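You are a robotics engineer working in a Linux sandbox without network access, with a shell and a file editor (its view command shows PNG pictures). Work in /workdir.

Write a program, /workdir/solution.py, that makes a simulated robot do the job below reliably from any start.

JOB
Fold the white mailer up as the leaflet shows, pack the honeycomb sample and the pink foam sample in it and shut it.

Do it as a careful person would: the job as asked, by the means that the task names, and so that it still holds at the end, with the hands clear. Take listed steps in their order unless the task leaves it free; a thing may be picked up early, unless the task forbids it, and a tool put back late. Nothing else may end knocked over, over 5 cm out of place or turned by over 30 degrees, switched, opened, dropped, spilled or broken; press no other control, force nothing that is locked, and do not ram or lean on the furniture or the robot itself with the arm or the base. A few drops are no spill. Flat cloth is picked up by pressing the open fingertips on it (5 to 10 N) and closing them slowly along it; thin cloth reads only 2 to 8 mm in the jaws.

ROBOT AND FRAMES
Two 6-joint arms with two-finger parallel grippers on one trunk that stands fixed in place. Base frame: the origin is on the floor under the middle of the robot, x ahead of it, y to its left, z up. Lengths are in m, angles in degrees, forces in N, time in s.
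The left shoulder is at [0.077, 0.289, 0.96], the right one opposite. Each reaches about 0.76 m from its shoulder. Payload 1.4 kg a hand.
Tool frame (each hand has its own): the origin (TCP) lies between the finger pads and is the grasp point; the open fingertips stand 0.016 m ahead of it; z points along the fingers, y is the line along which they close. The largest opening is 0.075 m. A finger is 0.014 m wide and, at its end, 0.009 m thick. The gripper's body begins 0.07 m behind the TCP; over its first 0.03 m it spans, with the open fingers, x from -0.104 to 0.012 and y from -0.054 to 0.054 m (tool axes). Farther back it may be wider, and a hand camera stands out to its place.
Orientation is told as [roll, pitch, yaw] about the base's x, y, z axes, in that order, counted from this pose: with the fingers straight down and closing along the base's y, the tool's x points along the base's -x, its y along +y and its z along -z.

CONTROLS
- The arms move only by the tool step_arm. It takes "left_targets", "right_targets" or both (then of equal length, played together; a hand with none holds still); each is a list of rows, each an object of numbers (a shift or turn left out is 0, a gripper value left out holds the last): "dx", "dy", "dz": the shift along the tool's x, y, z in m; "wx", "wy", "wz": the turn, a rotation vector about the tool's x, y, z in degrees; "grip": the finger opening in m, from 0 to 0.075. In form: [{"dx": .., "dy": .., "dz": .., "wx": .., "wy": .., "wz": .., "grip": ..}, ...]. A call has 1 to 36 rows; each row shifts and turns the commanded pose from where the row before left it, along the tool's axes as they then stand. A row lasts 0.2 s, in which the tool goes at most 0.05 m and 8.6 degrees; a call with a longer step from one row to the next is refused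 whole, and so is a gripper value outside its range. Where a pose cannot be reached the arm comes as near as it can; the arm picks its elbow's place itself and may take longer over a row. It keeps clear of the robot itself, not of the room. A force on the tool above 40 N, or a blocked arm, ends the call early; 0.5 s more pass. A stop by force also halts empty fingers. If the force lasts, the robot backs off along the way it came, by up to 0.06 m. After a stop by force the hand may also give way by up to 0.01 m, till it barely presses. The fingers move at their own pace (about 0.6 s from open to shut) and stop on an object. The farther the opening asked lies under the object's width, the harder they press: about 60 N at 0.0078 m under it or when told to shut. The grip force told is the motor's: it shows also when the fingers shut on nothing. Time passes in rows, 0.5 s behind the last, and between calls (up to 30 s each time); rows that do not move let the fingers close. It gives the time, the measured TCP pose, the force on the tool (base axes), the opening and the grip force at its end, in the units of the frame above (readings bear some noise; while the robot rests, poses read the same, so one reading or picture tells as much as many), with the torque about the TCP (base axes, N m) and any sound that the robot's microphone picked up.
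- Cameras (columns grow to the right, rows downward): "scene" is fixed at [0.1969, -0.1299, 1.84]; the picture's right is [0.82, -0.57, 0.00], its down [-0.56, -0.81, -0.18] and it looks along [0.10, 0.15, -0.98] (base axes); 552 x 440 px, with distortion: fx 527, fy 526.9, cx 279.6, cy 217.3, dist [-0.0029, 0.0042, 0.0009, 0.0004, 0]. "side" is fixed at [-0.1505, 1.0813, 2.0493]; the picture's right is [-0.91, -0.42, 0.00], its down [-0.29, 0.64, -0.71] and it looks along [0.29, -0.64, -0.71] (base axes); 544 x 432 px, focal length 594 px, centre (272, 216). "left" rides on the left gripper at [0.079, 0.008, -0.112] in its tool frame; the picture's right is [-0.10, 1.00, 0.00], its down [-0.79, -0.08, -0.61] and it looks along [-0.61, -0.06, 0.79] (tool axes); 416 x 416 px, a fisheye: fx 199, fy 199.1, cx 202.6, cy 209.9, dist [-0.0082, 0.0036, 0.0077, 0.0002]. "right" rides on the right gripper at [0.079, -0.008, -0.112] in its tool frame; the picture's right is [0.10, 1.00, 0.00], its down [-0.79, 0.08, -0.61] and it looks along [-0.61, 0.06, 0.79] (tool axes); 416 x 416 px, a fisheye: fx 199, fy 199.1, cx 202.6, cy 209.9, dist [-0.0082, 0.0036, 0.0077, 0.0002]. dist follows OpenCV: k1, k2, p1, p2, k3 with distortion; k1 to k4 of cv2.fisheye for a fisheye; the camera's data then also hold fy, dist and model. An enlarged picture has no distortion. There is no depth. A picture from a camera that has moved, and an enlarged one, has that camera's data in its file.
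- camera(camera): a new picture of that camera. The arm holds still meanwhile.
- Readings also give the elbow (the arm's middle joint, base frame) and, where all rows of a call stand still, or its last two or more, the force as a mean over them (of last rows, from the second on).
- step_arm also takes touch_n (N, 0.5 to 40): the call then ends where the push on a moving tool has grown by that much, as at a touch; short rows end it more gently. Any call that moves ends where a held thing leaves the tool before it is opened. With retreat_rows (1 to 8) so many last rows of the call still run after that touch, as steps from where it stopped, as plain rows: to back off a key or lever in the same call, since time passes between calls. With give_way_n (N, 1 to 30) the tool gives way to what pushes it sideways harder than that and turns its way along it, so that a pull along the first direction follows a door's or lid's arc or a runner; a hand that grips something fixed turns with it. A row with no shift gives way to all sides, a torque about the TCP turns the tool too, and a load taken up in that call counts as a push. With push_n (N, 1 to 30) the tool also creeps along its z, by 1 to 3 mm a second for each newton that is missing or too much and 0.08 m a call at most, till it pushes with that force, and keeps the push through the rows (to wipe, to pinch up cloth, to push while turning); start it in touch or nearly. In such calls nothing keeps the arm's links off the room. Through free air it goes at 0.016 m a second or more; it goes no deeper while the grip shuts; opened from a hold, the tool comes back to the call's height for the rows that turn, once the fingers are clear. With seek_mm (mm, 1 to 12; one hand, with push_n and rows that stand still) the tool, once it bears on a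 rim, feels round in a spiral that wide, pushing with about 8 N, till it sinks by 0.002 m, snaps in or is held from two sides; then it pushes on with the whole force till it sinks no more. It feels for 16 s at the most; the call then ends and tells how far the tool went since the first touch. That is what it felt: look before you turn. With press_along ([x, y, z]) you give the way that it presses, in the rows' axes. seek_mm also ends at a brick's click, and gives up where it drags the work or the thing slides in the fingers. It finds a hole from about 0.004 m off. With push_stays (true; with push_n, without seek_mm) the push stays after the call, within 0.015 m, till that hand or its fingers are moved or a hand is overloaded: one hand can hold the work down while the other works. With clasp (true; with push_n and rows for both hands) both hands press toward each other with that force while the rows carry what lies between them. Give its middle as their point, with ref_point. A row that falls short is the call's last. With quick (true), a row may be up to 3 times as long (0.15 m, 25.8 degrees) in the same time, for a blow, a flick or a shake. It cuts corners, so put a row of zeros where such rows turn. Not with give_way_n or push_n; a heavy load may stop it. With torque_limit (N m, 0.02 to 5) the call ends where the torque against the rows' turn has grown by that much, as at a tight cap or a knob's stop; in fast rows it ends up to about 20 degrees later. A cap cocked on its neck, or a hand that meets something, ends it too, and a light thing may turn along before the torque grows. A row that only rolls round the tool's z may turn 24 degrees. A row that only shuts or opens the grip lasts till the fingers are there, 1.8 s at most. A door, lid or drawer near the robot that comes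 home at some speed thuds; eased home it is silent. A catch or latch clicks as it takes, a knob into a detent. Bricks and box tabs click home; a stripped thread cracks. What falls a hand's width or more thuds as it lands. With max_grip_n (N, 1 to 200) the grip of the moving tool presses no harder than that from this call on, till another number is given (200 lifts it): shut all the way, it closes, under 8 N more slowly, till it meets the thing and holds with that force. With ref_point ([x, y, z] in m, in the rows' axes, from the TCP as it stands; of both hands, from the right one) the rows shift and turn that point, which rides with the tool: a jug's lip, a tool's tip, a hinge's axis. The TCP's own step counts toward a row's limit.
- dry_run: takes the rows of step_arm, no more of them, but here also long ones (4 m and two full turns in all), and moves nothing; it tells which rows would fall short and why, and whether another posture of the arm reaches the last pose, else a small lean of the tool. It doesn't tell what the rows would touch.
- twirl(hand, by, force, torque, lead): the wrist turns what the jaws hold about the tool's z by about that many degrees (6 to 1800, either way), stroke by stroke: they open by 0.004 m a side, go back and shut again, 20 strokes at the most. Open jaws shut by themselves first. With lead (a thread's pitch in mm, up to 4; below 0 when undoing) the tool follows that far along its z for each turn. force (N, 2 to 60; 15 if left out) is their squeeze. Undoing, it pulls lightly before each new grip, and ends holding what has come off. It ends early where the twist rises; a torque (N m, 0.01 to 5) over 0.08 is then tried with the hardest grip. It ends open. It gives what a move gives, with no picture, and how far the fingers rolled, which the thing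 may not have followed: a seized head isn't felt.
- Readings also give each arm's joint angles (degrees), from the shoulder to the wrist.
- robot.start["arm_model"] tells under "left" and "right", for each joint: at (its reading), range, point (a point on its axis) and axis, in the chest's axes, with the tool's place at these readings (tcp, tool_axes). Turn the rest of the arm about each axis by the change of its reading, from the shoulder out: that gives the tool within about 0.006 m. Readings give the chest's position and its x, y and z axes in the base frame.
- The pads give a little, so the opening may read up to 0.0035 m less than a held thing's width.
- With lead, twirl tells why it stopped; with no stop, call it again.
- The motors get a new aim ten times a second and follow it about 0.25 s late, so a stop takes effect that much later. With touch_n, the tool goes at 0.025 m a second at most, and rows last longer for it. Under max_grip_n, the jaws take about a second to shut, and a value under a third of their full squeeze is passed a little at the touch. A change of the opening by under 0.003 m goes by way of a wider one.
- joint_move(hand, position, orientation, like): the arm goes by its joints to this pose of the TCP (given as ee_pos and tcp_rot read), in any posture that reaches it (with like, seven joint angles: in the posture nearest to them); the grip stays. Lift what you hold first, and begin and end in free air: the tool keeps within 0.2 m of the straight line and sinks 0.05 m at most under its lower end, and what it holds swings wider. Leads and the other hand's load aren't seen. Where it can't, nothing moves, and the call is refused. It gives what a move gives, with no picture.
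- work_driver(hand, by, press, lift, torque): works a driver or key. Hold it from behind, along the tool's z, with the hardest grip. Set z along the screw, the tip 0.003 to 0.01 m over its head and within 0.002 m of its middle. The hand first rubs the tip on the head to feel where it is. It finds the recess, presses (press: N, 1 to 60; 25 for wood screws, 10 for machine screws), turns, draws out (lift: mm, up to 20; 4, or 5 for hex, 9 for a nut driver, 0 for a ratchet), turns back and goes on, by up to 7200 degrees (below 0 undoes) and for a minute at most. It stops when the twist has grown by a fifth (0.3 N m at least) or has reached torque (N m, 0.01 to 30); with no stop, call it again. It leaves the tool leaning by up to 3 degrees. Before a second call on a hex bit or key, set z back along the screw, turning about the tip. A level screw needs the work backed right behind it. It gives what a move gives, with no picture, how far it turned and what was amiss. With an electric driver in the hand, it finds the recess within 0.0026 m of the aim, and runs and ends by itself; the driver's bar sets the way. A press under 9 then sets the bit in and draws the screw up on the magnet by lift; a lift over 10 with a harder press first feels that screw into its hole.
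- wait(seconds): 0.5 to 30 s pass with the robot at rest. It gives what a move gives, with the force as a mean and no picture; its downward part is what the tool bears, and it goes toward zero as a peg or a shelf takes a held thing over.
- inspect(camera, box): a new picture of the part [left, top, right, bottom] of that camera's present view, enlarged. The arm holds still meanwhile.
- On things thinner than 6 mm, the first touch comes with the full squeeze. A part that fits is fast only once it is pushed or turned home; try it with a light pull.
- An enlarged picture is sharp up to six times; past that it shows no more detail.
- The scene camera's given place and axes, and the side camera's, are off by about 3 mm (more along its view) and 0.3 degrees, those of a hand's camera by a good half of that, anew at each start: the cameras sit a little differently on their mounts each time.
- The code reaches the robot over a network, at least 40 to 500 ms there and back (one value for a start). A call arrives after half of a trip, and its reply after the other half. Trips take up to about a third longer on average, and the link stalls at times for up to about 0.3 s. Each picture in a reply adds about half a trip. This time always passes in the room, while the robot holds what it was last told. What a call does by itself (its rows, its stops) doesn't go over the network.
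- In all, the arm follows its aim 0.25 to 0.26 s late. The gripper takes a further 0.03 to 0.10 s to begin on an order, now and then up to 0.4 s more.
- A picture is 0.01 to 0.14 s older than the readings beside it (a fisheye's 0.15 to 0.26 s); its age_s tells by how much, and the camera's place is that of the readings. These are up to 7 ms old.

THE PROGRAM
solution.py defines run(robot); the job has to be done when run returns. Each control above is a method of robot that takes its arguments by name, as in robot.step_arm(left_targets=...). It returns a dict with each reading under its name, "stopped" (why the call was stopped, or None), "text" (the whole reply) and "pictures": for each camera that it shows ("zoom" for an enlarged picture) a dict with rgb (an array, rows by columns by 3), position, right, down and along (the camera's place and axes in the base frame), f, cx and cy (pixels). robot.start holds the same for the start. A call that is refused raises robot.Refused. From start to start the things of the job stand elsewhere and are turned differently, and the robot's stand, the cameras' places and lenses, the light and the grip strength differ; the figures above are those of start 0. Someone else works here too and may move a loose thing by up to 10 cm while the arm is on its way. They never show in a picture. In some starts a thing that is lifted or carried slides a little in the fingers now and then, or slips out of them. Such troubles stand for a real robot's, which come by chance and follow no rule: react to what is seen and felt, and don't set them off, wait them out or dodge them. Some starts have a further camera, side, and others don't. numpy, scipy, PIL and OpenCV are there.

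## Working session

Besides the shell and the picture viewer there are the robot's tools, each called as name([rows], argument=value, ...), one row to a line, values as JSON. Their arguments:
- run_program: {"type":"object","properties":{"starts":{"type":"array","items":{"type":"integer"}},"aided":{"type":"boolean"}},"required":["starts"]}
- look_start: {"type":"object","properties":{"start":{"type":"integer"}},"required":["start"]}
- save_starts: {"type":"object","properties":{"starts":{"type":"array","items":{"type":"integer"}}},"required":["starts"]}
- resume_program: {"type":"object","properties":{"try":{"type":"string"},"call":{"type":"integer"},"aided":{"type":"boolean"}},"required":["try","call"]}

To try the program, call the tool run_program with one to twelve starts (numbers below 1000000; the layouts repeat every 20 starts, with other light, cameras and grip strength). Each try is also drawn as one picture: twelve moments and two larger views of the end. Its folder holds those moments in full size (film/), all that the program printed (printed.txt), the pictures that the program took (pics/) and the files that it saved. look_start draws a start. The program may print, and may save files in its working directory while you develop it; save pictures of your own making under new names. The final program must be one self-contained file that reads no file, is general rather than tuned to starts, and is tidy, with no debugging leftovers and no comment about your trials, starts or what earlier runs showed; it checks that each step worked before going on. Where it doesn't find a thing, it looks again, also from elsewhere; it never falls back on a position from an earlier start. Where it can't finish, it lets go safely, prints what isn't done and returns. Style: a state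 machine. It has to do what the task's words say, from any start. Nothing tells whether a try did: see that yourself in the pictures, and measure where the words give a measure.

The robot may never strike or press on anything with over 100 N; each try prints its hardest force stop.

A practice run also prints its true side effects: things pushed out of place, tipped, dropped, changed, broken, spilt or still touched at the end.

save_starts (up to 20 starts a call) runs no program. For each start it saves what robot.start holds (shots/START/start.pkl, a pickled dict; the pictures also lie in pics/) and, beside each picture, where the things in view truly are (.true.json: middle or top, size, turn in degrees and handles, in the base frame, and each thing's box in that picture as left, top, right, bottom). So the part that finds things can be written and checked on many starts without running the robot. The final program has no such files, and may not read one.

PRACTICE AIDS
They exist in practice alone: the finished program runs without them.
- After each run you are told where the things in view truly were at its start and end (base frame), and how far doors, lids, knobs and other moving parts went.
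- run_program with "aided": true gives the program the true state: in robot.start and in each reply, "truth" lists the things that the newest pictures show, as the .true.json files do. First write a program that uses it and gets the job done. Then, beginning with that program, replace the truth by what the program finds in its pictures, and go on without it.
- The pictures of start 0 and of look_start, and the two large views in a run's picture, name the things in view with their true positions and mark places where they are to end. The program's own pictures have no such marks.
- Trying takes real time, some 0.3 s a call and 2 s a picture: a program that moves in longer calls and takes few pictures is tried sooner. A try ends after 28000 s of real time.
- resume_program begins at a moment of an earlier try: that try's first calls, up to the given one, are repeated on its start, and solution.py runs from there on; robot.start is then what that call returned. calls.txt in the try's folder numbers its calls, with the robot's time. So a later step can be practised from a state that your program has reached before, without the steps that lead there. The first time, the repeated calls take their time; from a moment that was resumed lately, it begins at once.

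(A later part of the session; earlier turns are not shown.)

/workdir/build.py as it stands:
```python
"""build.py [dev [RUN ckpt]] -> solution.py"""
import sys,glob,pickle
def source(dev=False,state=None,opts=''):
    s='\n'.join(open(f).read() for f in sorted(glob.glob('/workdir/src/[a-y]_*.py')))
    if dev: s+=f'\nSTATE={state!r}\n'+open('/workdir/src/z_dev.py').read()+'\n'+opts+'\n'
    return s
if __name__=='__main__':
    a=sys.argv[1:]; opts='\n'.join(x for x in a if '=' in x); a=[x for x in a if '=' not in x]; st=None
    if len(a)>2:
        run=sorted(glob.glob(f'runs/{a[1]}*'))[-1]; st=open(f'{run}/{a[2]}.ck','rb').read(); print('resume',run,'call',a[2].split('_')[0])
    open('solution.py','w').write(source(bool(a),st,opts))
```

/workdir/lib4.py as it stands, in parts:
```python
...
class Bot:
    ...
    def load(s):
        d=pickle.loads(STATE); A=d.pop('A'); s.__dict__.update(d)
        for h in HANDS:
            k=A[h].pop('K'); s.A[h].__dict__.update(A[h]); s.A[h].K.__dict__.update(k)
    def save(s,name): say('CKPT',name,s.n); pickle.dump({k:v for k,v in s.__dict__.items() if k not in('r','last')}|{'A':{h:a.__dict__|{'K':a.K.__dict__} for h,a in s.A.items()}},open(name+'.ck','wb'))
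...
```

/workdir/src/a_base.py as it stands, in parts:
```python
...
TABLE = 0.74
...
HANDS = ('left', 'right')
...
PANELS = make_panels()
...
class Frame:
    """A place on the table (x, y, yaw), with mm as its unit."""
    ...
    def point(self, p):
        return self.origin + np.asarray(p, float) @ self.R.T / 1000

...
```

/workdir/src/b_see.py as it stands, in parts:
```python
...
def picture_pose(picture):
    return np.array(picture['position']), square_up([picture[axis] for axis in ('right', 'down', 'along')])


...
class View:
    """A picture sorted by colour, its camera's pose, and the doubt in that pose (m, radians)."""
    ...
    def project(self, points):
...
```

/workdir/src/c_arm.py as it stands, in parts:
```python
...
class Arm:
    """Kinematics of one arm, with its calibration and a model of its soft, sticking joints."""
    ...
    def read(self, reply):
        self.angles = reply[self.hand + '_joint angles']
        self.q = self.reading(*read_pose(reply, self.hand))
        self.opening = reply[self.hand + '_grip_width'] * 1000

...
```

```bash
cd /workdir; ls runs/062_start19 | head -80; wc runs/062_start*/log.txt; tail -40 runs/062_start19/log.txt | cut -c1-260
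```

```text
0_survey.ck
114_lift_back.ck
124_tip_blank.ck
143_fold_front.ck
146_end.ck
30_make_room_honeycomb.ck
35_make_room_foam.ck
40_place_blank.ck
51_place_blank.ck
89_lift_back.ck
8_calibrate_rough.ck
calls.txt
film
film.png
log.txt
look0051.pkl
look0097.pkl
look0114.pkl
look0124.pkl
look0143.pkl
pics
printed.txt
solution.py
  477  9520 49551 runs/062_start10/log.txt
  124  1477  7062 runs/062_start19/log.txt
  103  1199  5748 runs/062_start2/log.txt
  286  4595 23462 runs/062_start5/log.txt
  990 16791 85823 total
97 LOOK [323.9 171.6 -83.3] 
98 meet_edge l[-110 207 12] e[3 -1 -4] r1 f0 g0.2/43  | [-0.1 0.1] 0.0
99 meet_edge l[-110 208 4] e[2 0 -1] r0 f0 g0.2/42  | [-0.1 0.1] 0.0
102 meet_edge l[-113 208 -1] e[0 0 0] r0 f4 g0.2/42  | [-0.1 0.1] 0.0
103 meet_edge l[-108 202 -1] e[3 -4 0] r1 f7 g0.2/42  | [-0.1 0.1] 0.0
104 meet_edge l[-108 202 -1] e[0 1 0] r1 f7 g0.2/42  | [-0.1 0.1] 0.0
105 lift_by_edge l[-107 27 144] e[1 -12 -1] r3 f7 g0.2/42 ba=94 li=11 LW=10 | [-0.1 0.1] -0.1
106 lift_by_edge l[-109 160 108] e[-2 5 2] r1 f0 g0.2/42 ba=45 | [-0.1 0.2] -0.1
107 lift_back l[-190 59 170] e[0 -1 0] r0 f0 g0.2/42 ba=42 | [-0. 0.2] 0.0
108 unpress r[29 6 42] e[-2 2 6] r1 f0 g0.0/40 ba=42 | [-0.1 0.2] 0.1
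109 lift_back r[150 -19 108] e[0 1 -2] r0 f0 g0.0/39 ba=42 | [-0.1 0.2] 0.1
110 home l[-230 -10 130] e[0 0 0] r0 f0 g0.2/43 r[229 -9 131] e[-1 1 1] r0 f0 g0.0/39 ba=42 | [-0.1 0.2] 0.2
114 LOOK [324.  171.7 -83.1] ba=42
===== 116 lift_back t=216
===== 116 tip_blank t=216
117 tip_blank l[-146 60 110] e[4 0 0] r0 f0 g0.2/42 ba=42 | [0. 0.] -0.0
118 tip_blank l[-125 91 10] e[0 0 0] r0 f0 g0.2/42 ba=40 ba=41 | [0.2 1.2] -0.1
119 tip_blank l[-202 72 172] e[-2 2 2] r1 f0 g0.2/41 ba=40 ba=41 | [0.2 1.2] -0.1
120 home l[-230 -10 131] e[0 0 1] r1 f0 g0.2/42 ba=40 ba=41 | [0.2 1.2] -0.1
124 LOOK [325.2 171.7 -83.3] ba=41 ba=40
===== 126 tip_blank t=230
===== 126 fold_front t=230
127 fold_front l[14 -87 152] e[0 0 -1] r0 f0 g60.4/0 ba=40 ba=41 | [-0. -0.] 0.0
128 fold_front l[41 -57 90] e[1 -1 1] r0 f0 g60.4/0 ba=40 ba=41 | [-0. 0.1] -0.0
129 fold_front l[43 -45 97] e[3 3 6] r1 f2 g2.3/55 fr=26 ba=40 ba=38 | [2. 2.9] -0.5
130 fold_front l[42 -48 82] e[2 3 3] r1 f3 g2.3/55 fr=43 ba=40 ba=27 | [1.4 6.3] -0.5
131 fold_front l[42 -51 67] e[2 3 1] r1 f3 g2.3/55 fr=59 ba=40 ba=17 | [1.5 5.7] -0.4
132 fold_front l[41 -52 51] e[1 2 0] r1 f3 g2.3/55 fr=75 ba=40 ba=7 | [0.9 4.5] -0.9
133 fold_front l[41 -49 38] e[1 2 2] r1 f3 g2.3/55 fr=89 ba=40 | [0.9 3. ] -0.6
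134 fold_front l[41 -21 24] e[1 4 1] r1 f4 g2.3/55 fr=138 ba=28 LFE=-4 RFE=-4 | [1.4 2.7] -0.2
135 waited fr=139 ba=28 LFE=-6 RFE=-6 | [1.3 2.9] -0.2
136 fold_front l[39 -58 38] e[-1 -4 2] r1 f2 g2.3/55 fr=87 ba=31 | [-1.5 -4.8] -0.2
137 let_go l[41 -53 38] e[1 1 3] r0 f0 g30.2/0 fr=83 ba=31 ba=13 | [-1.5 -5. ] -0.2
138 let_go l[22 -58 91] e[2 1 0] r1 f0 g30.2/0 fr=76 ba=32 ba=30 | [-6.7 -24.1] -4.5
139 home l[-251 32 128] e[-21 42 -2] r12 f0 g2.1/55 fr=72 ba=37 LO=-44 ba=37 | [-270.1 7.3] 81.2
143 LOOK [300.8 440.7  -2.1] ba=37 fr=72 ba=37 LO=-44
===== 145 fold_front t=276
   ! 146 ["left hand out of reach, approached as far as the arm can: row 6 (row 6: the arm would meet the robot's body; short by 0.021 m and 7.0 degrees)"]
146 fold_front l[-66 -2 183] e[-81 0 19] r36 f0 g2.2/55 fr=45 ba=36 LO=-48 LFE=125 ba=64 | [-48.1 -15.4] 36.2
TROUBLE a pose was out of reach
```

```bash
cd /workdir; grep -n "=====" runs/062_start10/log.txt | tr '\n' ';'; echo; sed -n '/===== .* lift_back/,/===== .* fold_ears left/p' runs/062_start10/log.txt | cut -c1-200 | grep -v meet_edge
```

```text
1:===== 0 survey t=0;6:===== 10 calibrate rough t=14;28:===== 32 make_room honeycomb t=68;32:===== 37 make_room foam t=76;46:===== 55 make_room foam t=113;50:===== 60 place_blank t=121;57:===== 71 place_blank t=143;64:===== 82 place_blank t=162;71:===== 93 place_blank t=181;72:===== 93 calibrate fine t=181;110:===== 131 lift_back t=275;126:===== 156 lift_back t=325;127:===== 156 tip_blank t=325;133:===== 166 tip_blank t=343;134:===== 166 fold_front t=343;149:===== 185 fold_front t=394;150:===== 185 fold_back t=394;162:===== 204 fold_back t=446;163:===== 204 fold_ears left t=446;184:===== 233 fold_ears left t=531;185:===== 233 fold_ears right t=531;205:===== 260 fold_ears right t=611;206:===== 260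 fold_side left t=611;253:===== 320 fold_side left t=735;254:===== 320 fold_side right t=735;289:===== 366 fold_side right t=830;290:===== 366 pack honeycomb t=830;319:===== 414 pack foam t=921;337:===== 445 fold_tuck t=979;359:===== 481 fold_tuck t=1063;360:===== 481 fold_wing right t=1063;394:===== 522 fold_wing right t=1153;395:===== 522 fold_wing left t=1153;431:===== 567 fold_wing left t=1249;432:===== 567 shut_lid t=1249;473:===== 619 shut_lid t=1354;
===== 131 lift_back t=275
132 press r[29 1 9] e[-1 -3 -3] r1 f0 g0.0/42  | [-0.8 0.3] -0.1
133 press r[31 0 3] e[1 -5 -3] r1 f14 g0.0/42  | [-0.8 0.3] -0.1
137 LOOK [340.4 178.7 -80.2] 
145 lift_by_edge l[-109 28 143] e[1 -10 -2] r3 f7 g0.0/37 ba=94 li=11 LW=11 | [-0.1 -0.1] 0.2
146 lift_by_edge l[-111 160 107] e[-1 6 1] r2 f0 g0.0/38 ba=45 | [-0.1 0.2] 0.1
147 lift_back l[-190 60 170] e[0 0 0] r0 f0 g0.0/37 ba=43 | [-0. 0.] 0.2
148 unpress r[26 7 40] e[-5 3 4] r1 f0 g0.0/42 ba=42 | [-0.4 0.6] -0.0
149 lift_back r[151 -18 110] e[1 2 0] r0 f0 g0.0/42 ba=42 | [-0.5 0.6] 0.0
150 home l[-230 -10 131] e[0 0 1] r0 f0 g0.0/37 r[229 -10 130] e[-1 0 0] r0 f0 g0.0/42 ba=42 | [-0.5 0.5] 0.0
154 LOOK [340.8 179.3 -80.2] ba=42
===== 156 lift_back t=325
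===== 156 tip_blank t=325
157 tip_blank l[-149 60 108] e[1 0 -2] r1 f0 g0.0/37 ba=42 | [0.1 -0. ] -0.0
158 tip_blank l[-125 92 10] e[0 1 1] r0 f0 g0.0/37 ba=41 ba=41 | [0.3 1.6] 0.0
159 tip_blank l[-201 71 169] e[-1 1 -1] r0 f0 g0.0/38 ba=41 ba=41 | [0.3 1.5] 0.0
160 home l[-230 -7 130] e[0 3 0] r0 f0 g0.0/37 ba=41 ba=41 | [0.3 1.5] 0.0
164 LOOK [342.3 179.2 -80.2] ba=41 ba=41
===== 166 tip_blank t=343
===== 166 fold_front t=343
167 fold_front l[14 -86 154] e[-1 0 0] r0 f0 g60.1/0 ba=41 ba=41 | [0. 0.] -0.0
168 fold_front l[41 -58 90] e[1 -1 1] r0 f0 g60.1/0 ba=41 ba=41 | [0.1 0.1] -0.0
169 fold_front l[42 -46 96] e[2 1 5] r1 f2 g2.1/56 ba=39 fr=26 ba=37 | [1.8 1.4] -0.3
170 fold_front l[41 -53 80] e[1 -1 1] r1 f3 g2.1/55 ba=33 fr=45 ba=25 | [1.2 1.8] -0.5
171 fold_front l[41 -55 65] e[1 -1 0] r0 f3 g2.1/55 ba=33 fr=61 ba=16 | [1. 1.6] -0.5
172 fold_front l[41 -55 51] e[1 -1 0] r0 f3 g2.1/55 ba=33 fr=76 ba=7 | [1.2 0.5] -0.3
173 fold_front l[41 -52 37] e[1 -1 2] r0 f3 g2.1/55 ba=33 fr=90 | [0.9 -0.8] -0.0
174 fold_front l[41 -24 24] e[1 1 1] r1 f4 g2.1/55 ba=28 fr=139 RFE=-4 LFE=-4 | [1.3 -1.3] 0.2
175 waited ba=27 fr=140 RFE=-7 LFE=-7 | [1.3 -1.4] 0.3
176 fold_front l[38 -59 37] e[-2 -5 2] r1 f2 g2.1/55 ba=32 fr=86 | [-1.5 -6.3] 0.0
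177 let_go l[41 -53 38] e[1 1 3] r1 f0 g30.3/0 ba=32 fr=83 | [-1.5 -6.2] -0.0
178 let_go l[21 -59 92] e[2 0 0] r0 f0 g30.3/0 ba=32 fr=83 | [-1.5 -6.3] 0.0
179 home l[-232 -7 131] e[-2 3 1] r0 f0 g0.0/39 ba=32 fr=83 | [-1.5 -6.3] 0.0
183 LOOK [335.8 179.6 -80.2] fr=83 ba=32
===== 185 fold_front t=394
===== 185 fold_back t=394
186 press r[148 4 7] e[2 -1 -5] r1 f0 g0.0/42 ba=32 fr=83 | [-0. -0.] 0.0
187 press r[149 3 2] e[3 -2 -4] r1 f14 g0.0/42 ba=32 fr=83 | [-0. -0.] 0.0
191 LOOK [335.8 179.7 -80.2] fr=83 ba=32
192 fold_back l[42 252 93] e[-3 1 -3] r1 f0 g0.0/40 ba=31 fr=83 | [-0.1 -0.2] 0.1
193 fold_back l[41 -108 108] e[-4 -2 -1] r1 f2 g0.0/39 ba=137 fr=83 RBE=-3 li=14 tu=3 | [-0.1 -0.5] 0.2
194 waited ba=138 fr=83 RBE=-5 li=13 tu=3 | [-0.2 -0.8] 0.3
195 fold_back l[46 132 192] e[1 1 1] r0 f0 g0.0/39 ba=81 fr=83 | [-0.1 -0.9] 0.3
196 fold_back l[-191 127 189] e[-1 2 -1] r0 f0 g0.0/39 ba=81 fr=83 | [-0.1 -0.9] 0.3
197 unpress r[143 10 41] e[-3 5 5] r1 f0 g0.0/42 ba=81 fr=83 | [-0.1 -0.7] 0.3
198 home l[-231 -8 130] e[-1 2 0] r0 f0 g0.0/40 r[229 -10 131] e[-1 0 1] r0 f0 g0.0/42 ba=81 fr=83 | [-0.1 -0.5] 0.2
202 LOOK [335.2 179.6 -80. ] fr=83 ba=81
===== 204 fold_back t=446
===== 204 fold_ears left t=446
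```

```bash
cd /workdir; sed -n '/===== .* fold_front/,/===== .* fold_back/p' runs/062_start5/log.txt | cut -c1-200 | tail -12; echo; tail -42 runs/062_start2/log.txt | cut -c1-220
```

```text
142 fold_front l[44 -55 66] e[4 -1 1] r1 f3 g2.5/53 ba=18 li=-2 fr=60 ba=16 | [0.8 1.3] -0.5
143 fold_front l[43 -55 52] e[4 0 1] r1 f3 g2.5/53 ba=10 li=-3 fr=75 ba=8 | [0.4 1.2] -0.6
144 fold_front l[43 -51 38] e[3 0 3] r1 f3 g2.5/53 ba=3 li=-3 fr=89 | [0. 0.8] -0.7
145 fold_front l[43 -22 25] e[3 4 2] r1 f4 g2.5/53 ba=3 li=-3 LFE=-4 fr=138 RFE=-4 | [0.2 0.8] -0.7
146 waited ba=3 li=-3 LFE=-6 fr=139 RFE=-6 | [0.1 0.8] -0.7
147 fold_front l[38 -60 39] e[-2 -6 3] r2 f2 g2.5/53 ba=11 li=-2 fr=87 | [-4.7 -7.6] -0.3
148 let_go l[42 -53 40] e[3 2 4] r1 f0 g30.5/0 ba=12 fr=83 ba=11 | [-4.6 -7.4] -0.1
149 let_go l[20 -58 92] e[1 2 1] r0 f0 g30.5/0 ba=12 fr=83 ba=11 | [-4.6 -7.4] -0.1
150 home l[-232 -10 131] e[-2 0 1] r1 f0 g0.0/38 ba=12 fr=83 ba=11 | [-4.6 -7.4] -0.2
154 LOOK [312.2 186.8 -80.5] ba=11 fr=83 ba=12
===== 156 fold_front t=302
===== 156 fold_back t=302

75 calibrate l[-196 -15 118] e[-2 0 -2] r0 f0 g0.0/40  | [0. -0.] 0.0
   fit 164
77 calibrate l[-175 6 78] e[-1 1 -2] r0 f0 g0.0/41  | [-0. 0.] 0.0
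   fit 145
79 calibrate l[-32 -51 122] e[1 2 2] r0 f0 g0.0/40  | [-0. 0.] 0.0
   fit 150
81 calibrate l[-24 125 119] e[0 -2 -1] r0 f0 g0.0/40  | [0.1 0.1] 0.0
   fit 140
83 calibrate l[-86 146 78] e[-1 0 -2] r1 f0 g0.0/41  | [-0. 0.1] 0.0
   fit 123
85 calibrate l[-255 -14 150] e[-1 1 0] r0 f0 g0.0/41  | [0. 0.] 0.0
86 calibrate r[218 -32 118] e[1 0 -2] r0 f0 g0.0/46  | [0. -0.] 0.0
   fit 146
88 calibrate r[176 68 46] e[0 -1 -4] r1 f0 g0.0/47  | [-0. 0.1] 0.0
   fit 132
90 calibrate r[143 129 51] e[-2 0 1] r0 f0 g0.0/46  | [-0. 0.1] 0.0
   fit 139
92 calibrate r[94 -55 118] e[-3 -3 -2] r0 f0 g0.0/46  | [-0. 0.] 0.0
   fit 148
94 calibrate r[177 -42 120] e[0 -1 0] r1 f0 g0.0/46  | [0. -0.] 0.0
   fit 174
96 calibrate r[74 7 58] e[-2 -1 -2] r0 f0 g0.0/46  | [-0. 0.] 0.0
   fit 141
98 calibrate r[55 -24 78] e[-2 -2 -2] r0 f0 g0.0/46  | [-0. 0.] 0.0
   fit 158
100 calibrate r[170 29 46] e[4 0 -4] r1 f0 g0.0/47  | [-0. 0.] 0.0
   fit 163
102 calibrate r[248 -10 150] e[1 1 0] r0 f0 g0.0/46  | [0. 0.] 0.0
cal True 16 [-0.6 -1.  -0. ] 7s [ 1.9 -0.1  0.3 -3.2  1.6 -1.8] [-1.1  1.2 -0.3  1.4  1.6  0.7]
   fit 171
===== 105 lift_back t=223
106 press r[32 3 8] e[2 -2 -4] r1 f0 g0.0/46  | [-0.7 1.2] 0.0
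107 press r[34 2 3] e[4 -3 -3] r1 f14 g0.0/46  | [-0.7 1.2] 0.0
111 LOOK [384.  176.9 -81.6] 
112 meet_edge l[-115 180 10] e[0 -1 -3] r0 f0 g0.0/40  | [0.1 -0. ] 0.0
113 meet_edge l[-117 171 2] e[-1 -11 -1] r2 f0 g0.0/40  | [0.1 -0. ] 0.0
116 meet_edge l[-115 190 2] e[1 7 5] r2 f4 g0.0/40  | [0. 0.3] -0.1
117 meet_edge l[-111 182 0] e[6 22 26] r5 f7 g0.0/41  | [0. 0.3] -0.1
118 meet_edge l[-108 183 1] e[3 8 5] r2 f7 g0.0/41  | [0. 0.3] -0.1
   ! 119 ['stopped in row 10 (left hand): the arm was blocked (hand on something outside); the commanded pose is now the measured one']
119 lift_by_edge l[-90 186 5] e[15 155 181] r31 f7 g0.0/40  | [-0.2 0.7] -0.2
TROUBLE stopped in row 10 (left hand): the arm was blocked (hand on something outside); the commanded pose is now the measured one
```

```bash
cd /workdir; cat dry2.py; cat > lib_t.py <<'E'
import pickle,glob,json,sys,numpy as np,cv2
import build
exec(build.source(),globals())
np.set_printoptions(precision=1,suppress=True,linewidth=200)
def arms_of(ck):
    d=pickle.load(open(glob.glob('/workdir/runs/'+ck+'.ck')[0],'rb')); A={}
    for h in HANDS: a=A[h]=Arm.__new__(Arm); a.__dict__.update(d['arms'][h])
    return A,d
E
cat > t1.py <<'E'
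from lib_t import *
for s in range(20):
    st=pickle.load(open(f'shots/{s}/start.pkl','rb')); T=json.load(open(glob.glob(f'shots/{s}/pics/*scene.true.json')[0]))
    T=T if isinstance(T,list) else T.get('things',T)
    m=[t for t in T if t['name']=='white mailer'][0]; lf=[t for t in T if 'leaflet' in t['name']]
    p=st['pictures']['scene']; v=View(p,*picture_pose(p),(0,0))
    xs=np.arange(0.05,0.6,0.003); pts=np.array([[(x,y,TABLE) for y in np.arange(-0.3,0.6,0.01)] for x in xs])
    g=(v.read(v.maps['table'],v.project(pts))>0.5).mean(1)
    print(s,np.round(m['centre'][:2],3).tolist(),round(m['yaw']),'edge %.3f'%xs[np.argmax(g>0.08)],[(np.round(l['centre'],3).tolist(),l.get('yaw'),l.get('size')) for l in lf])
E
python t1.py; ls runs/062_start5/film
```

```text
"""offline kinematic run of the job: dry2.py START [first-state]"""
import build,pickle,json,glob,sys,geo,os
exec(build.source())
np.set_printoptions(precision=1,suppress=True,linewidth=200)
i=int(sys.argv[1]); T={}
for f in glob.glob(f'shots/{i}/pics/*.true.json'):
    for x in json.load(open(f))['things']: T[x['name']]=x
tr=lambda n:np.r_[T[n]['centre'][:2],T[n]['yaw']]
SM={'honeycomb':tr('honeycomb sample'),'foam':tr('pink foam sample')}
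class R_:
    start=pickle.load(open(f'shots/{i}/start.pkl','rb')); Refused=KeyError
class K:
    def __init__(s,a): s.a=a
    def fk(s,q,full):
        p,R,pts,axs=s.a.chain(q); return p,R,np.vstack([np.cross(axs,p-pts).T,axs.T]),pts
G={'PANELS':{k:(0,0,0,p.outline) for k,p in PANELS.items()},'frame':panel_frame}
Rig.call=lambda s,*a,**k:None
_solve=Arm.solve; MISS=[0]
def solve(s,*a):
    q,m=_solve(s,*a)
    if sys._getframe(1).f_code.co_name=='move_both': MISS[0]=max(MISS[0],m)
    return q,m
Arm.solve=solve
_aim=Arm.aim
def aim(s,q,l): p=_aim(s,q,l); return p+(q,s.sent)
Arm.aim=aim
def send(s,plan,rest):
    worst={}; bt=(999,); qs={h:[] for h in plan[0]}
    for n,row in enumerate(plan):
        for h,(p,g) in row.items():
            a=s.arms[h]; a.q=p[2]; qs[h].append(np.degrees(a.q))
            if g is not None: a.opening=max(g,2.8)
        if n%2 and n<len(plan)-1: continue
        parts={h:geo.armpts(K(a),a.q,a.opening/1000) for h,a in s.arms.items()}
        for h,(p,g) in row.items():
            a=s.arms[h]; C={('CMD'+k,'slab'):np.maximum(P[:,0]-.169,P[:,2]-.845).min()*1000 for k,P in geo.armpts(K(a),p[3],a.opening/1000).items()}
            C.update(geo.clear(G,parts[h],job.box.origin,job.box.R,job.folds))
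            for (k,pn),d in C.items():
                if k in('f','shank') and pn!='slab' and (a.load.any() or not os.environ.get('F')): continue
                if d<(0 if k in('f','shank') else 7): key=f'{h[0]}.{k}/{pn}'; worst[key]=min(worst.get(key,(99,)),(round(d),n))
        bt=min(bt,geo.between(parts['left'],parts['right'])+(n,))
    lim=any(np.abs(np.array(q)[:,3]).max()>82 or np.abs(np.array(q)[:,5]).max()>110 or np.abs(np.array(q)[:,4]-90).max()>82 or np.array(q)[:,2].min()<25 or np.array(q)[:,2].max()>170 for q in qs.values())
    f=sys._getframe(1)
    while f.f_code.co_name in('move','move_both'): f=f.f_back
    if worst or lim or bt[0]<35 or MISS[0]>1e-3: print(' ',f.f_code.co_name,f.f_lineno,f'/{len(plan)}',{h[0]:' '.join(f'{a:.0f}..{b:.0f}' for a,b in zip(np.min(q,0)[2:],np.max(q,0)[2:])) for h,q in qs.items()} if lim else '',' '.join(f'{k}={d}@{n}' for k,(d,n) in worst.items()),bt if bt[0]<35 else '',f'MISS {MISS[0]*1e3:.0f}' if MISS[0]>1e-3 else '')
    MISS[0]=0
Rig.send=send; Rig.settle=lambda *a:None
def grip(s,h,mm,n=200): s.arms[h].opening=mm or 54
Rig.grip=grip
Eyes.hand=Eyes.overhead=lambda *a:None; Eyes.sight=lambda *a:1; Eyes.calibrate=lambda *a:True; Eyes.align_scene=Eyes.measure=lambda *a:None
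mailer_probes=lambda *a:'box'; sample_probes=lambda v,n,f:(n,f)
def search(p,c,*a):
    if p=='box': return tr('white mailer'),1
    return SM[p[0]],1*(not p[1] or norm(SM[p[0]][:2]-c[:2])<.02)
def table_seen(s,P):
    ok=(P[...,1]>tr('white mailer')[1]-.55)&(P[...,0]>.2)
    for p in SM.values(): ok&=~(np.abs(Frame(p).local(P)[...,:2])<SAMPLE_HALF+5).all(-1)
    return ok
Hands.table_seen=table_seen
_carry=Hands.carry
def carry(s,n,p,g,f): print('   carry',n,p*[1e3,1e3,1],g*[1e3,1e3,1],s.choose_grasp(p,g,f)); _carry(s,n,p,g,f); SM[n]=g
Hands.carry=carry
Hands.meet_edge=lambda s,h,spot,*a:(s.move(h,spot.raised(50),spot),spot.p)[1]
job=Job(R_()); state='survey'; last=None
while state and not(len(sys.argv)>2 and state.startswith(sys.argv[2])):
    if os.environ.get('SKIP') and state in('lift_back','calibrate fine'): state='pack honeycomb'; job.box.place(PLACE_FOR_PACKING); job.folds.update({k:90 for k in PANELS if '_' in k and 'wing' not in k},front=85,back=87); job.home(*HANDS)
    if state!=last and len(sys.argv)<3: print(state)
    last=state; name,*a=state.split(); state=getattr(job,name)(*a)
0 [0.282, 0.13] -78 edge 0.170 []
1 [0.375, 0.073] -99 edge 0.245 []
2 [0.472, 0.02] -71 edge 0.302 []
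3 [0.307, 0.084] -82 edge 0.173 []
4 [0.45, 0.091] -93 edge 0.299 []
5 [0.246, 0.066] -101 edge 0.164 []
6 [0.373, 0.12] -64 edge 0.200 []
7 [0.259, 0.119] -90 edge 0.173 []
8 [0.336, 0.141] -88 edge 0.203 []
9 [0.285, 0.219] -82 edge 0.152 []
10 [0.341, 0.286] -58 edge 0.149 []
11 [0.275, 0.092] -108 edge 0.155 []
12 [0.37, 0.199] -115 edge 0.239 []
13 [0.28, 0.195] -65 edge 0.167 []
14 [0.425, 0.027] -117 edge 0.299 []
15 [0.373, 0.06] -62 edge 0.254 []
16 [0.399, 0.235] -107 edge 0.299 []
17 [0.334, 0.203] -83 edge 0.203 []
18 [0.456, 0.037] -74 edge 0.296 []
19 [0.319, 0.122] -91 edge 0.254 []
00_0s.png
01_21s.png
02_67s.png
03_86s.png
04_130s.png
05_167s.png
06_250s.png
07_322s.png
08_466s.png
09_574s.png
10_715s.png
11_731s.png
```

```bash
cd /workdir; ls runs/062_start5/pics | tr '\n' ' ' | cut -c1-1500; python - <<'E'
import json,glob
for s in (2,5,14,19):
    for f in glob.glob(f'shots/{s}/pics/*scene.true.json'):
        print(s,[ (t['name'],t.get('centre')) for t in json.load(open(f))['things'] if 'mailer' not in t['name']])
E
grep -n "place_for_walls" src/e_job.py; sed -n 272,315p src/e_job.py
```

```text
000_left.json 000_left.png 000_right.json 000_right.png 000_scene.json 000_scene.png 000_side.json 000_side.png 007_scene.json 007_scene.png 008_left.json 008_left.png 009_right.json 009_right.png 016_left.json 016_left.png 018_left.json 018_left.png 021_left.json 021_left.png 023_left.json 023_left.png 027_right.json 027_right.png 030_right.json 030_right.png 032_right.json 032_right.png 035_right.json 035_right.png 037_zoom.json 037_zoom.png 042_right.json 042_right.png 043_scene.json 043_scene.png 047_right.json 047_right.png 049_scene.json 049_scene.png 061_left.json 061_left.png 062_right.json 062_right.png 063_zoom.json 063_zoom.png 074_left.json 074_left.png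 075_right.json 075_right.png 076_zoom.json 076_zoom.png 082_left.json 082_left.png 085_left.json 085_left.png 087_left.json 087_left.png 090_left.json 090_left.png 092_left.json 092_left.png 095_left.json 095_left.png 097_left.json 097_left.png 100_left.json 100_left.png 103_right.json 103_right.png 106_right.json 106_right.png 108_right.json 108_right.png 111_right.json 111_right.png 113_right.json 113_right.png 115_right.json 115_right.png 118_right.json 118_right.png 120_right.json 120_right.png 122_zoom.json 122_zoom.png 129_left.json 129_left.png 130_right.json 130_right.png 131_zoom.json 131_zoom.png 149_left.json 149_left.png 150_right.json 150_right.png 151_zoom.json 151_zoom.png 160_left.json 160_left.png 161_right.json 161_right.png 162_zoom.json 162_zoom.png 181_left.json 181_left.png 182_right.json 182_
2 [('honeycomb sample', [0.426, -0.273, 0.749]), ('pink foam sample', [0.578, -0.295, 0.748])]
5 [('honeycomb sample', [0.328, -0.19, 0.749]), ('pink foam sample', [0.491, -0.204, 0.748])]
14 [('honeycomb sample', [0.448, -0.252, 0.749]), ('pink foam sample', [0.561, -0.263, 0.748])]
19 [('honeycomb sample', [0.42, -0.144, 0.749]), ('pink foam sample', [0.605, -0.082, 0.748])]
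294:                    self.place_for_walls = np.array([np.clip(pose[0], 0.315, 0.38), 0.18, -81])
301:        stage, sightings = Frame(self.place_for_walls), []
319:            return (any(blank_covers(place, rim, 30) for place in (self.place_for_walls, PLACE_FOR_SIDES))
320:                    or any(blank_covers(place, rim, 3) for place in np.linspace(self.box.pose, self.place_for_walls, 5)))
330:        if near(self.box.pose, self.place_for_walls, 10, 2.5):
332:        self.drag(self.place_for_walls)
339:        if not near(self.box.pose, self.place_for_walls, 25, 6):
340:            self.drag(self.place_for_walls)
            if (free.all() and not unfit(goal) and self.choose_grasp(pose, goal, 0)
                    and self.choose_grasp(goal, np.array(PLACE_FOR_PACKING), 3)):
                return self.carry(name, pose, goal, 0)
        raise Trouble(f'there is no free place for the {name} sample')


class Job(Hands):
    """Each state either finds its step done and names the next state, or works on the step and names itself."""

    def survey(self):
        """Clears the view and finds the flat blank."""
        self.rig.restart()
        p, R = self.arms['right'].tip()
        self.move('right', way([min(p[0], 0.23) if p[1] < -0.25 else p[0], p[1], max(p[2], 0.95)], R), **BRISK)
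        self.move('right', way([0.23, -0.17, 0.95], FINGERS_DOWN), **BRISK)
        for lookout in LOOKOUTS['left']:
            self.move('left', way(lookout, FINGERS_DOWN), rest=5, **BRISK)
            self.views = [self.eyes.overhead(), self.eyes.hand('left'), self.eyes.hand('right')]
            for view in self.views:
                pose, score = search(mailer_probes([view], self.box), (0.38, 0.15, -90), (0.2, 0.3, 64), (0.02, 0.02, 8))
                if score > 0.5:
                    self.box.place(pose)
                    self.place_for_walls = np.array([np.clip(pose[0], 0.315, 0.38), 0.18, -81])
                    return 'calibrate rough'
        return 'survey'

    def calibrate(self, kind):
        """Shows the blank to each hand's camera from several poses."""
        count, clearance = (4, 20) if kind == 'rough' else (8, 0)
        stage, sightings = Frame(self.place_for_walls), []
        park = {hand: [stage.way((s * 250, -10, 150), lean(0, -s * 20, 5), 0)] for hand, s in SIDE.items()}
        self.rig.move_both(park, **BRISK)
        for hand in HANDS:
            for pose in SIGHTING_POSES[hand][:count]:
                self.move(hand, stage.way(pose[:3], lean(*pose[3:])).raised(clearance), rest=5, **BRISK)
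                sightings.append(self.eyes.sight(hand, self.box))
            self.move(hand, *park[hand], **BRISK)
        sightings = [sighting for sighting in sightings if sighting]
        if len(sightings) < 2 * count - 2 or not self.eyes.calibrate(self.box, sightings):
            return 'survey'
        self.eyes.align_scene(self.box)
        return 'make_room honeycomb' if kind == 'rough' else 'lift_back'

    def make_room(self, name):
```

View /workdir/runs/062_start5/film.png

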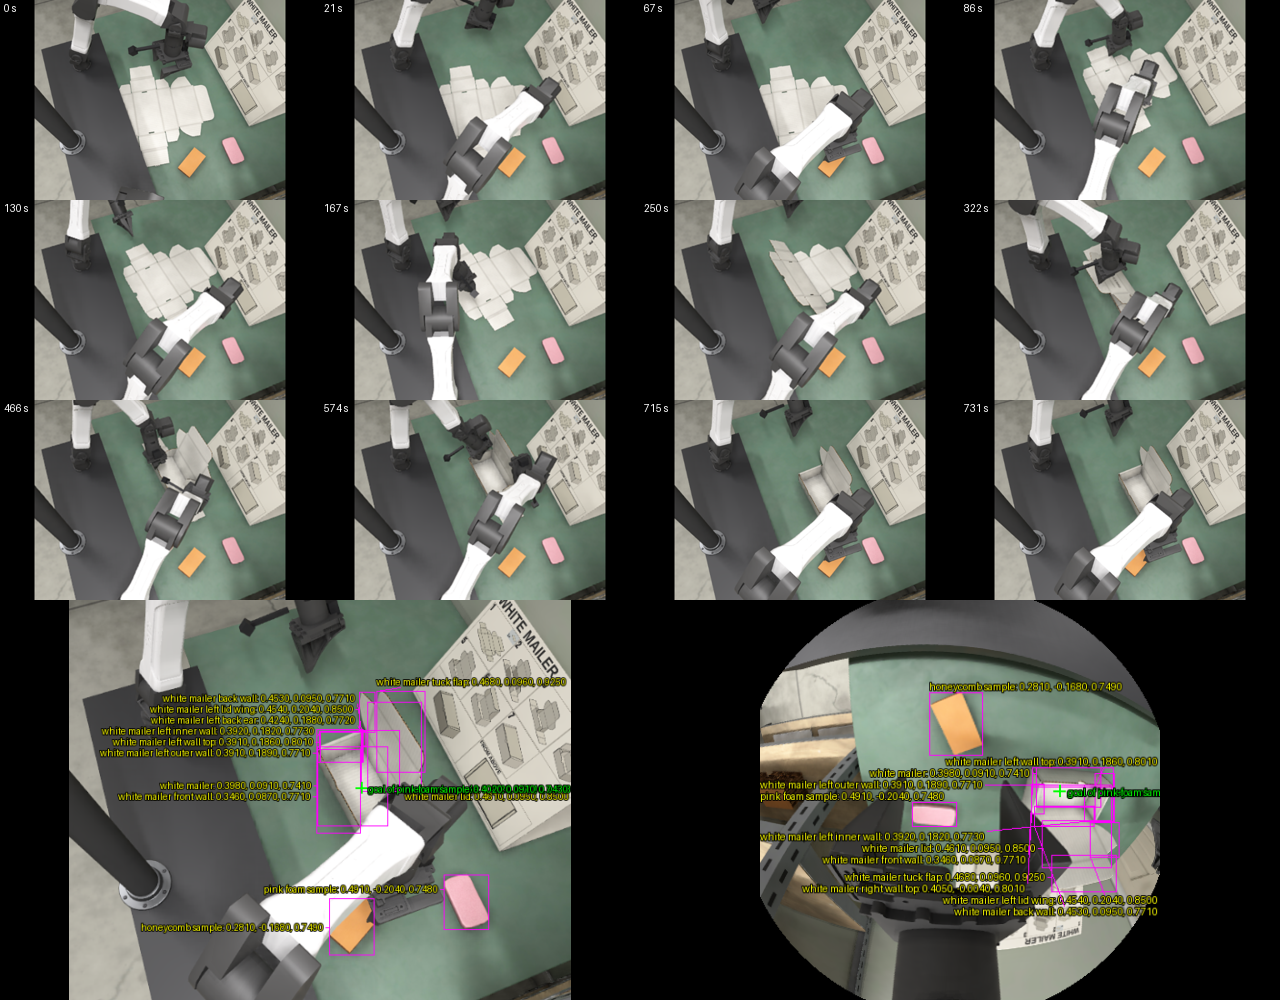

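```bash
cd /workdir; sed -n '/===== .* tip_blank/,/===== .* fold_ears left/p' runs/062_start5/log.txt | cut -c1-170 | grep -v meet_edge| sed -n '1,16p;28,42p'; python - <<'E'
from PIL import Image
fs=['runs/062_start5/pics/'+n+'.png' for n in('151_zoom','162_zoom','161_right','182_right')]
im=Image.new('RGB',(1600,400))
for i,f in enumerate(fs): im.paste(Image.open(f).resize((400,400)),(400*i,0))
im.save('v/a.png')
E
```

```text
===== 127 tip_blank t=240
128 tip_blank l[-149 60 110] e[1 1 0] r1 f0 g0.2/37 ba=42 | [-0. -0.] 0.0
129 tip_blank l[-124 91 10] e[1 0 0] r0 f0 g0.2/36 ba=41 ba=41 | [-0. 1.8] 0.1
130 tip_blank l[-202 72 171] e[-2 2 1] r1 f0 g0.2/36 ba=41 ba=41 | [-0.1 1.8] 0.2
131 home l[-231 -11 130] e[-1 0 0] r0 f0 g0.2/36 ba=41 ba=41 | [-0.1 1.8] 0.2
135 LOOK [320.3 183.5 -80.3] ba=41 ba=41
===== 137 tip_blank t=255
===== 137 fold_front t=255
138 fold_front l[15 -88 155] e[1 -2 1] r0 f0 g59.9/0 ba=41 ba=41 | [0.1 0. ] -0.0
139 fold_front l[41 -57 90] e[1 -1 1] r0 f0 g59.9/0 ba=41 ba=41 | [0.1 0. ] -0.0
140 fold_front l[45 -47 97] e[5 0 6] r1 f2 g2.5/53 ba=38 fr=26 ba=37 | [1.4 0.8] -0.4
141 fold_front l[44 -53 81] e[4 -1 2] r1 f3 g2.5/53 ba=27 fr=44 ba=26 | [0.6 2.1] -0.7
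142 fold_front l[44 -55 66] e[4 -1 1] r1 f3 g2.5/53 ba=18 li=-2 fr=60 ba=16 | [0.8 1.3] -0.5
143 fold_front l[43 -55 52] e[4 0 1] r1 f3 g2.5/53 ba=10 li=-3 fr=75 ba=8 | [0.4 1.2] -0.6
144 fold_front l[43 -51 38] e[3 0 3] r1 f3 g2.5/53 ba=3 li=-3 fr=89 | [0. 0.8] -0.7
145 fold_front l[43 -22 25] e[3 4 2] r1 f4 g2.5/53 ba=3 li=-3 LFE=-4 fr=138 RFE=-4 | [0.2 0.8] -0.7
163 fold_back l[45 277 30] e[1 -1 2] r0 f0 g0.0/38 ba=12 fr=82 | [0. -0.] -0.0
165 fold_back l[42 -110 108] e[-2 -4 0] r1 f2 g0.0/37 ba=137 li=14 fr=82 RBE=-3 tu=3 | [0.1 -2. ] 0.4
166 waited ba=138 li=13 fr=82 RBE=-6 tu=3 | [0. -2.1] 0.5
167 fold_back l[45 130 192] e[1 1 0] r0 f0 g0.0/37 ba=81 fr=82 | [-0. -2.2] 0.6
168 fold_back l[-190 125 190] e[0 1 0] r0 f0 g0.0/38 ba=81 fr=82 | [-0. -2.1] 0.5
169 unpress r[142 9 43] e[-4 4 7] r1 f0 g0.1/37 ba=81 fr=82 | [-0. -2.1] 0.5
170 home l[-231 -8 126] e[-1 2 -4] r0 f0 g0.0/37 r[230 -11 132] e[0 0 2] r0 f0 g0.1/36 ba=81 fr=82 | [0.1 -2.2] 0.6
174 LOOK [309.9 186.4 -79.9] fr=82 ba=81
===== 176 fold_back t=352
===== 176 fold_ears left t=352
```

View /workdir/v/a.png

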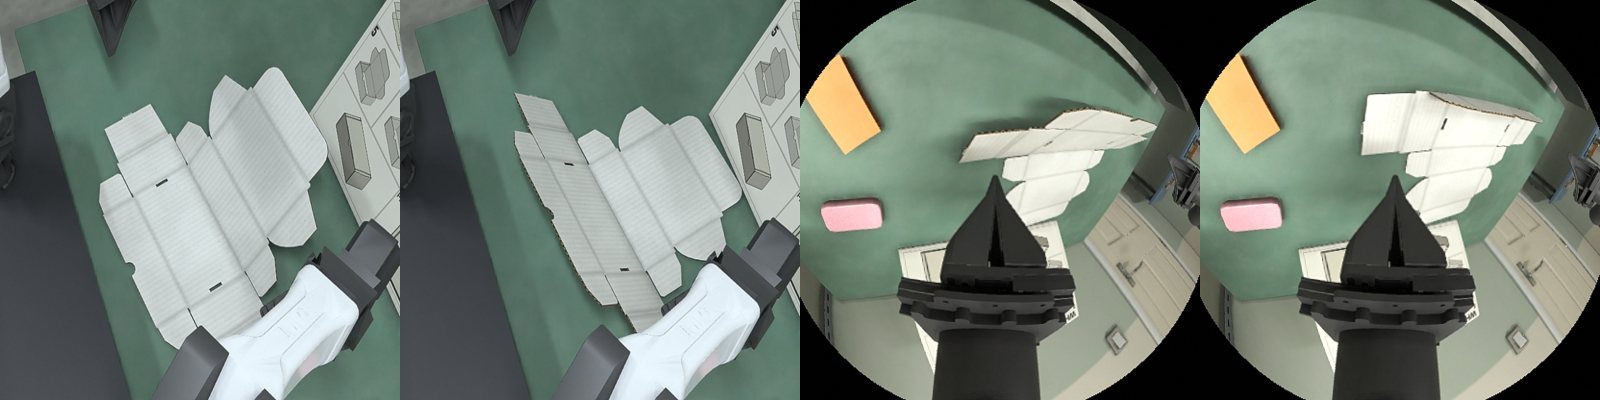

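```bash
cd /workdir; cat > t2.py <<'E'
from lib_t import *
ims=[]
for s in range(20):
    st=pickle.load(open(f'shots/{s}/start.pkl','rb'))
    p=st['pictures']['scene']; v=View(p,*picture_pose(p),(0,0))
    pts=np.array([[(x,y,TABLE) for y in np.arange(0.55,-0.45,-0.0032)] for x in np.arange(0.85,0.1,-0.0032)])
    im=cv2.remap(p['rgb'],v.project(pts).astype(np.float32),None,cv2.INTER_LINEAR).copy()
    px=lambda q:(int((0.55-q[1])/.0032),int((0.85-q[0])/.0032))
    for x,c in((0.315,(255,0,0)),):
        F=Frame((x,0.18,-81))
        for pn in PANELS.values(): cv2.polylines(im,[np.array([px(F.point((*a,0))) for a in pn.outline])],True,c,1)
    cv2.putText(im,str(s),(3,20),0,.7,(255,255,0),2); ims.append(im)
cv2.imwrite('v/a.png',np.vstack([np.hstack(ims[i:i+5]) for i in range(0,20,5)])[...,::-1])
E
python t2.py
```

```text
(no output)
```

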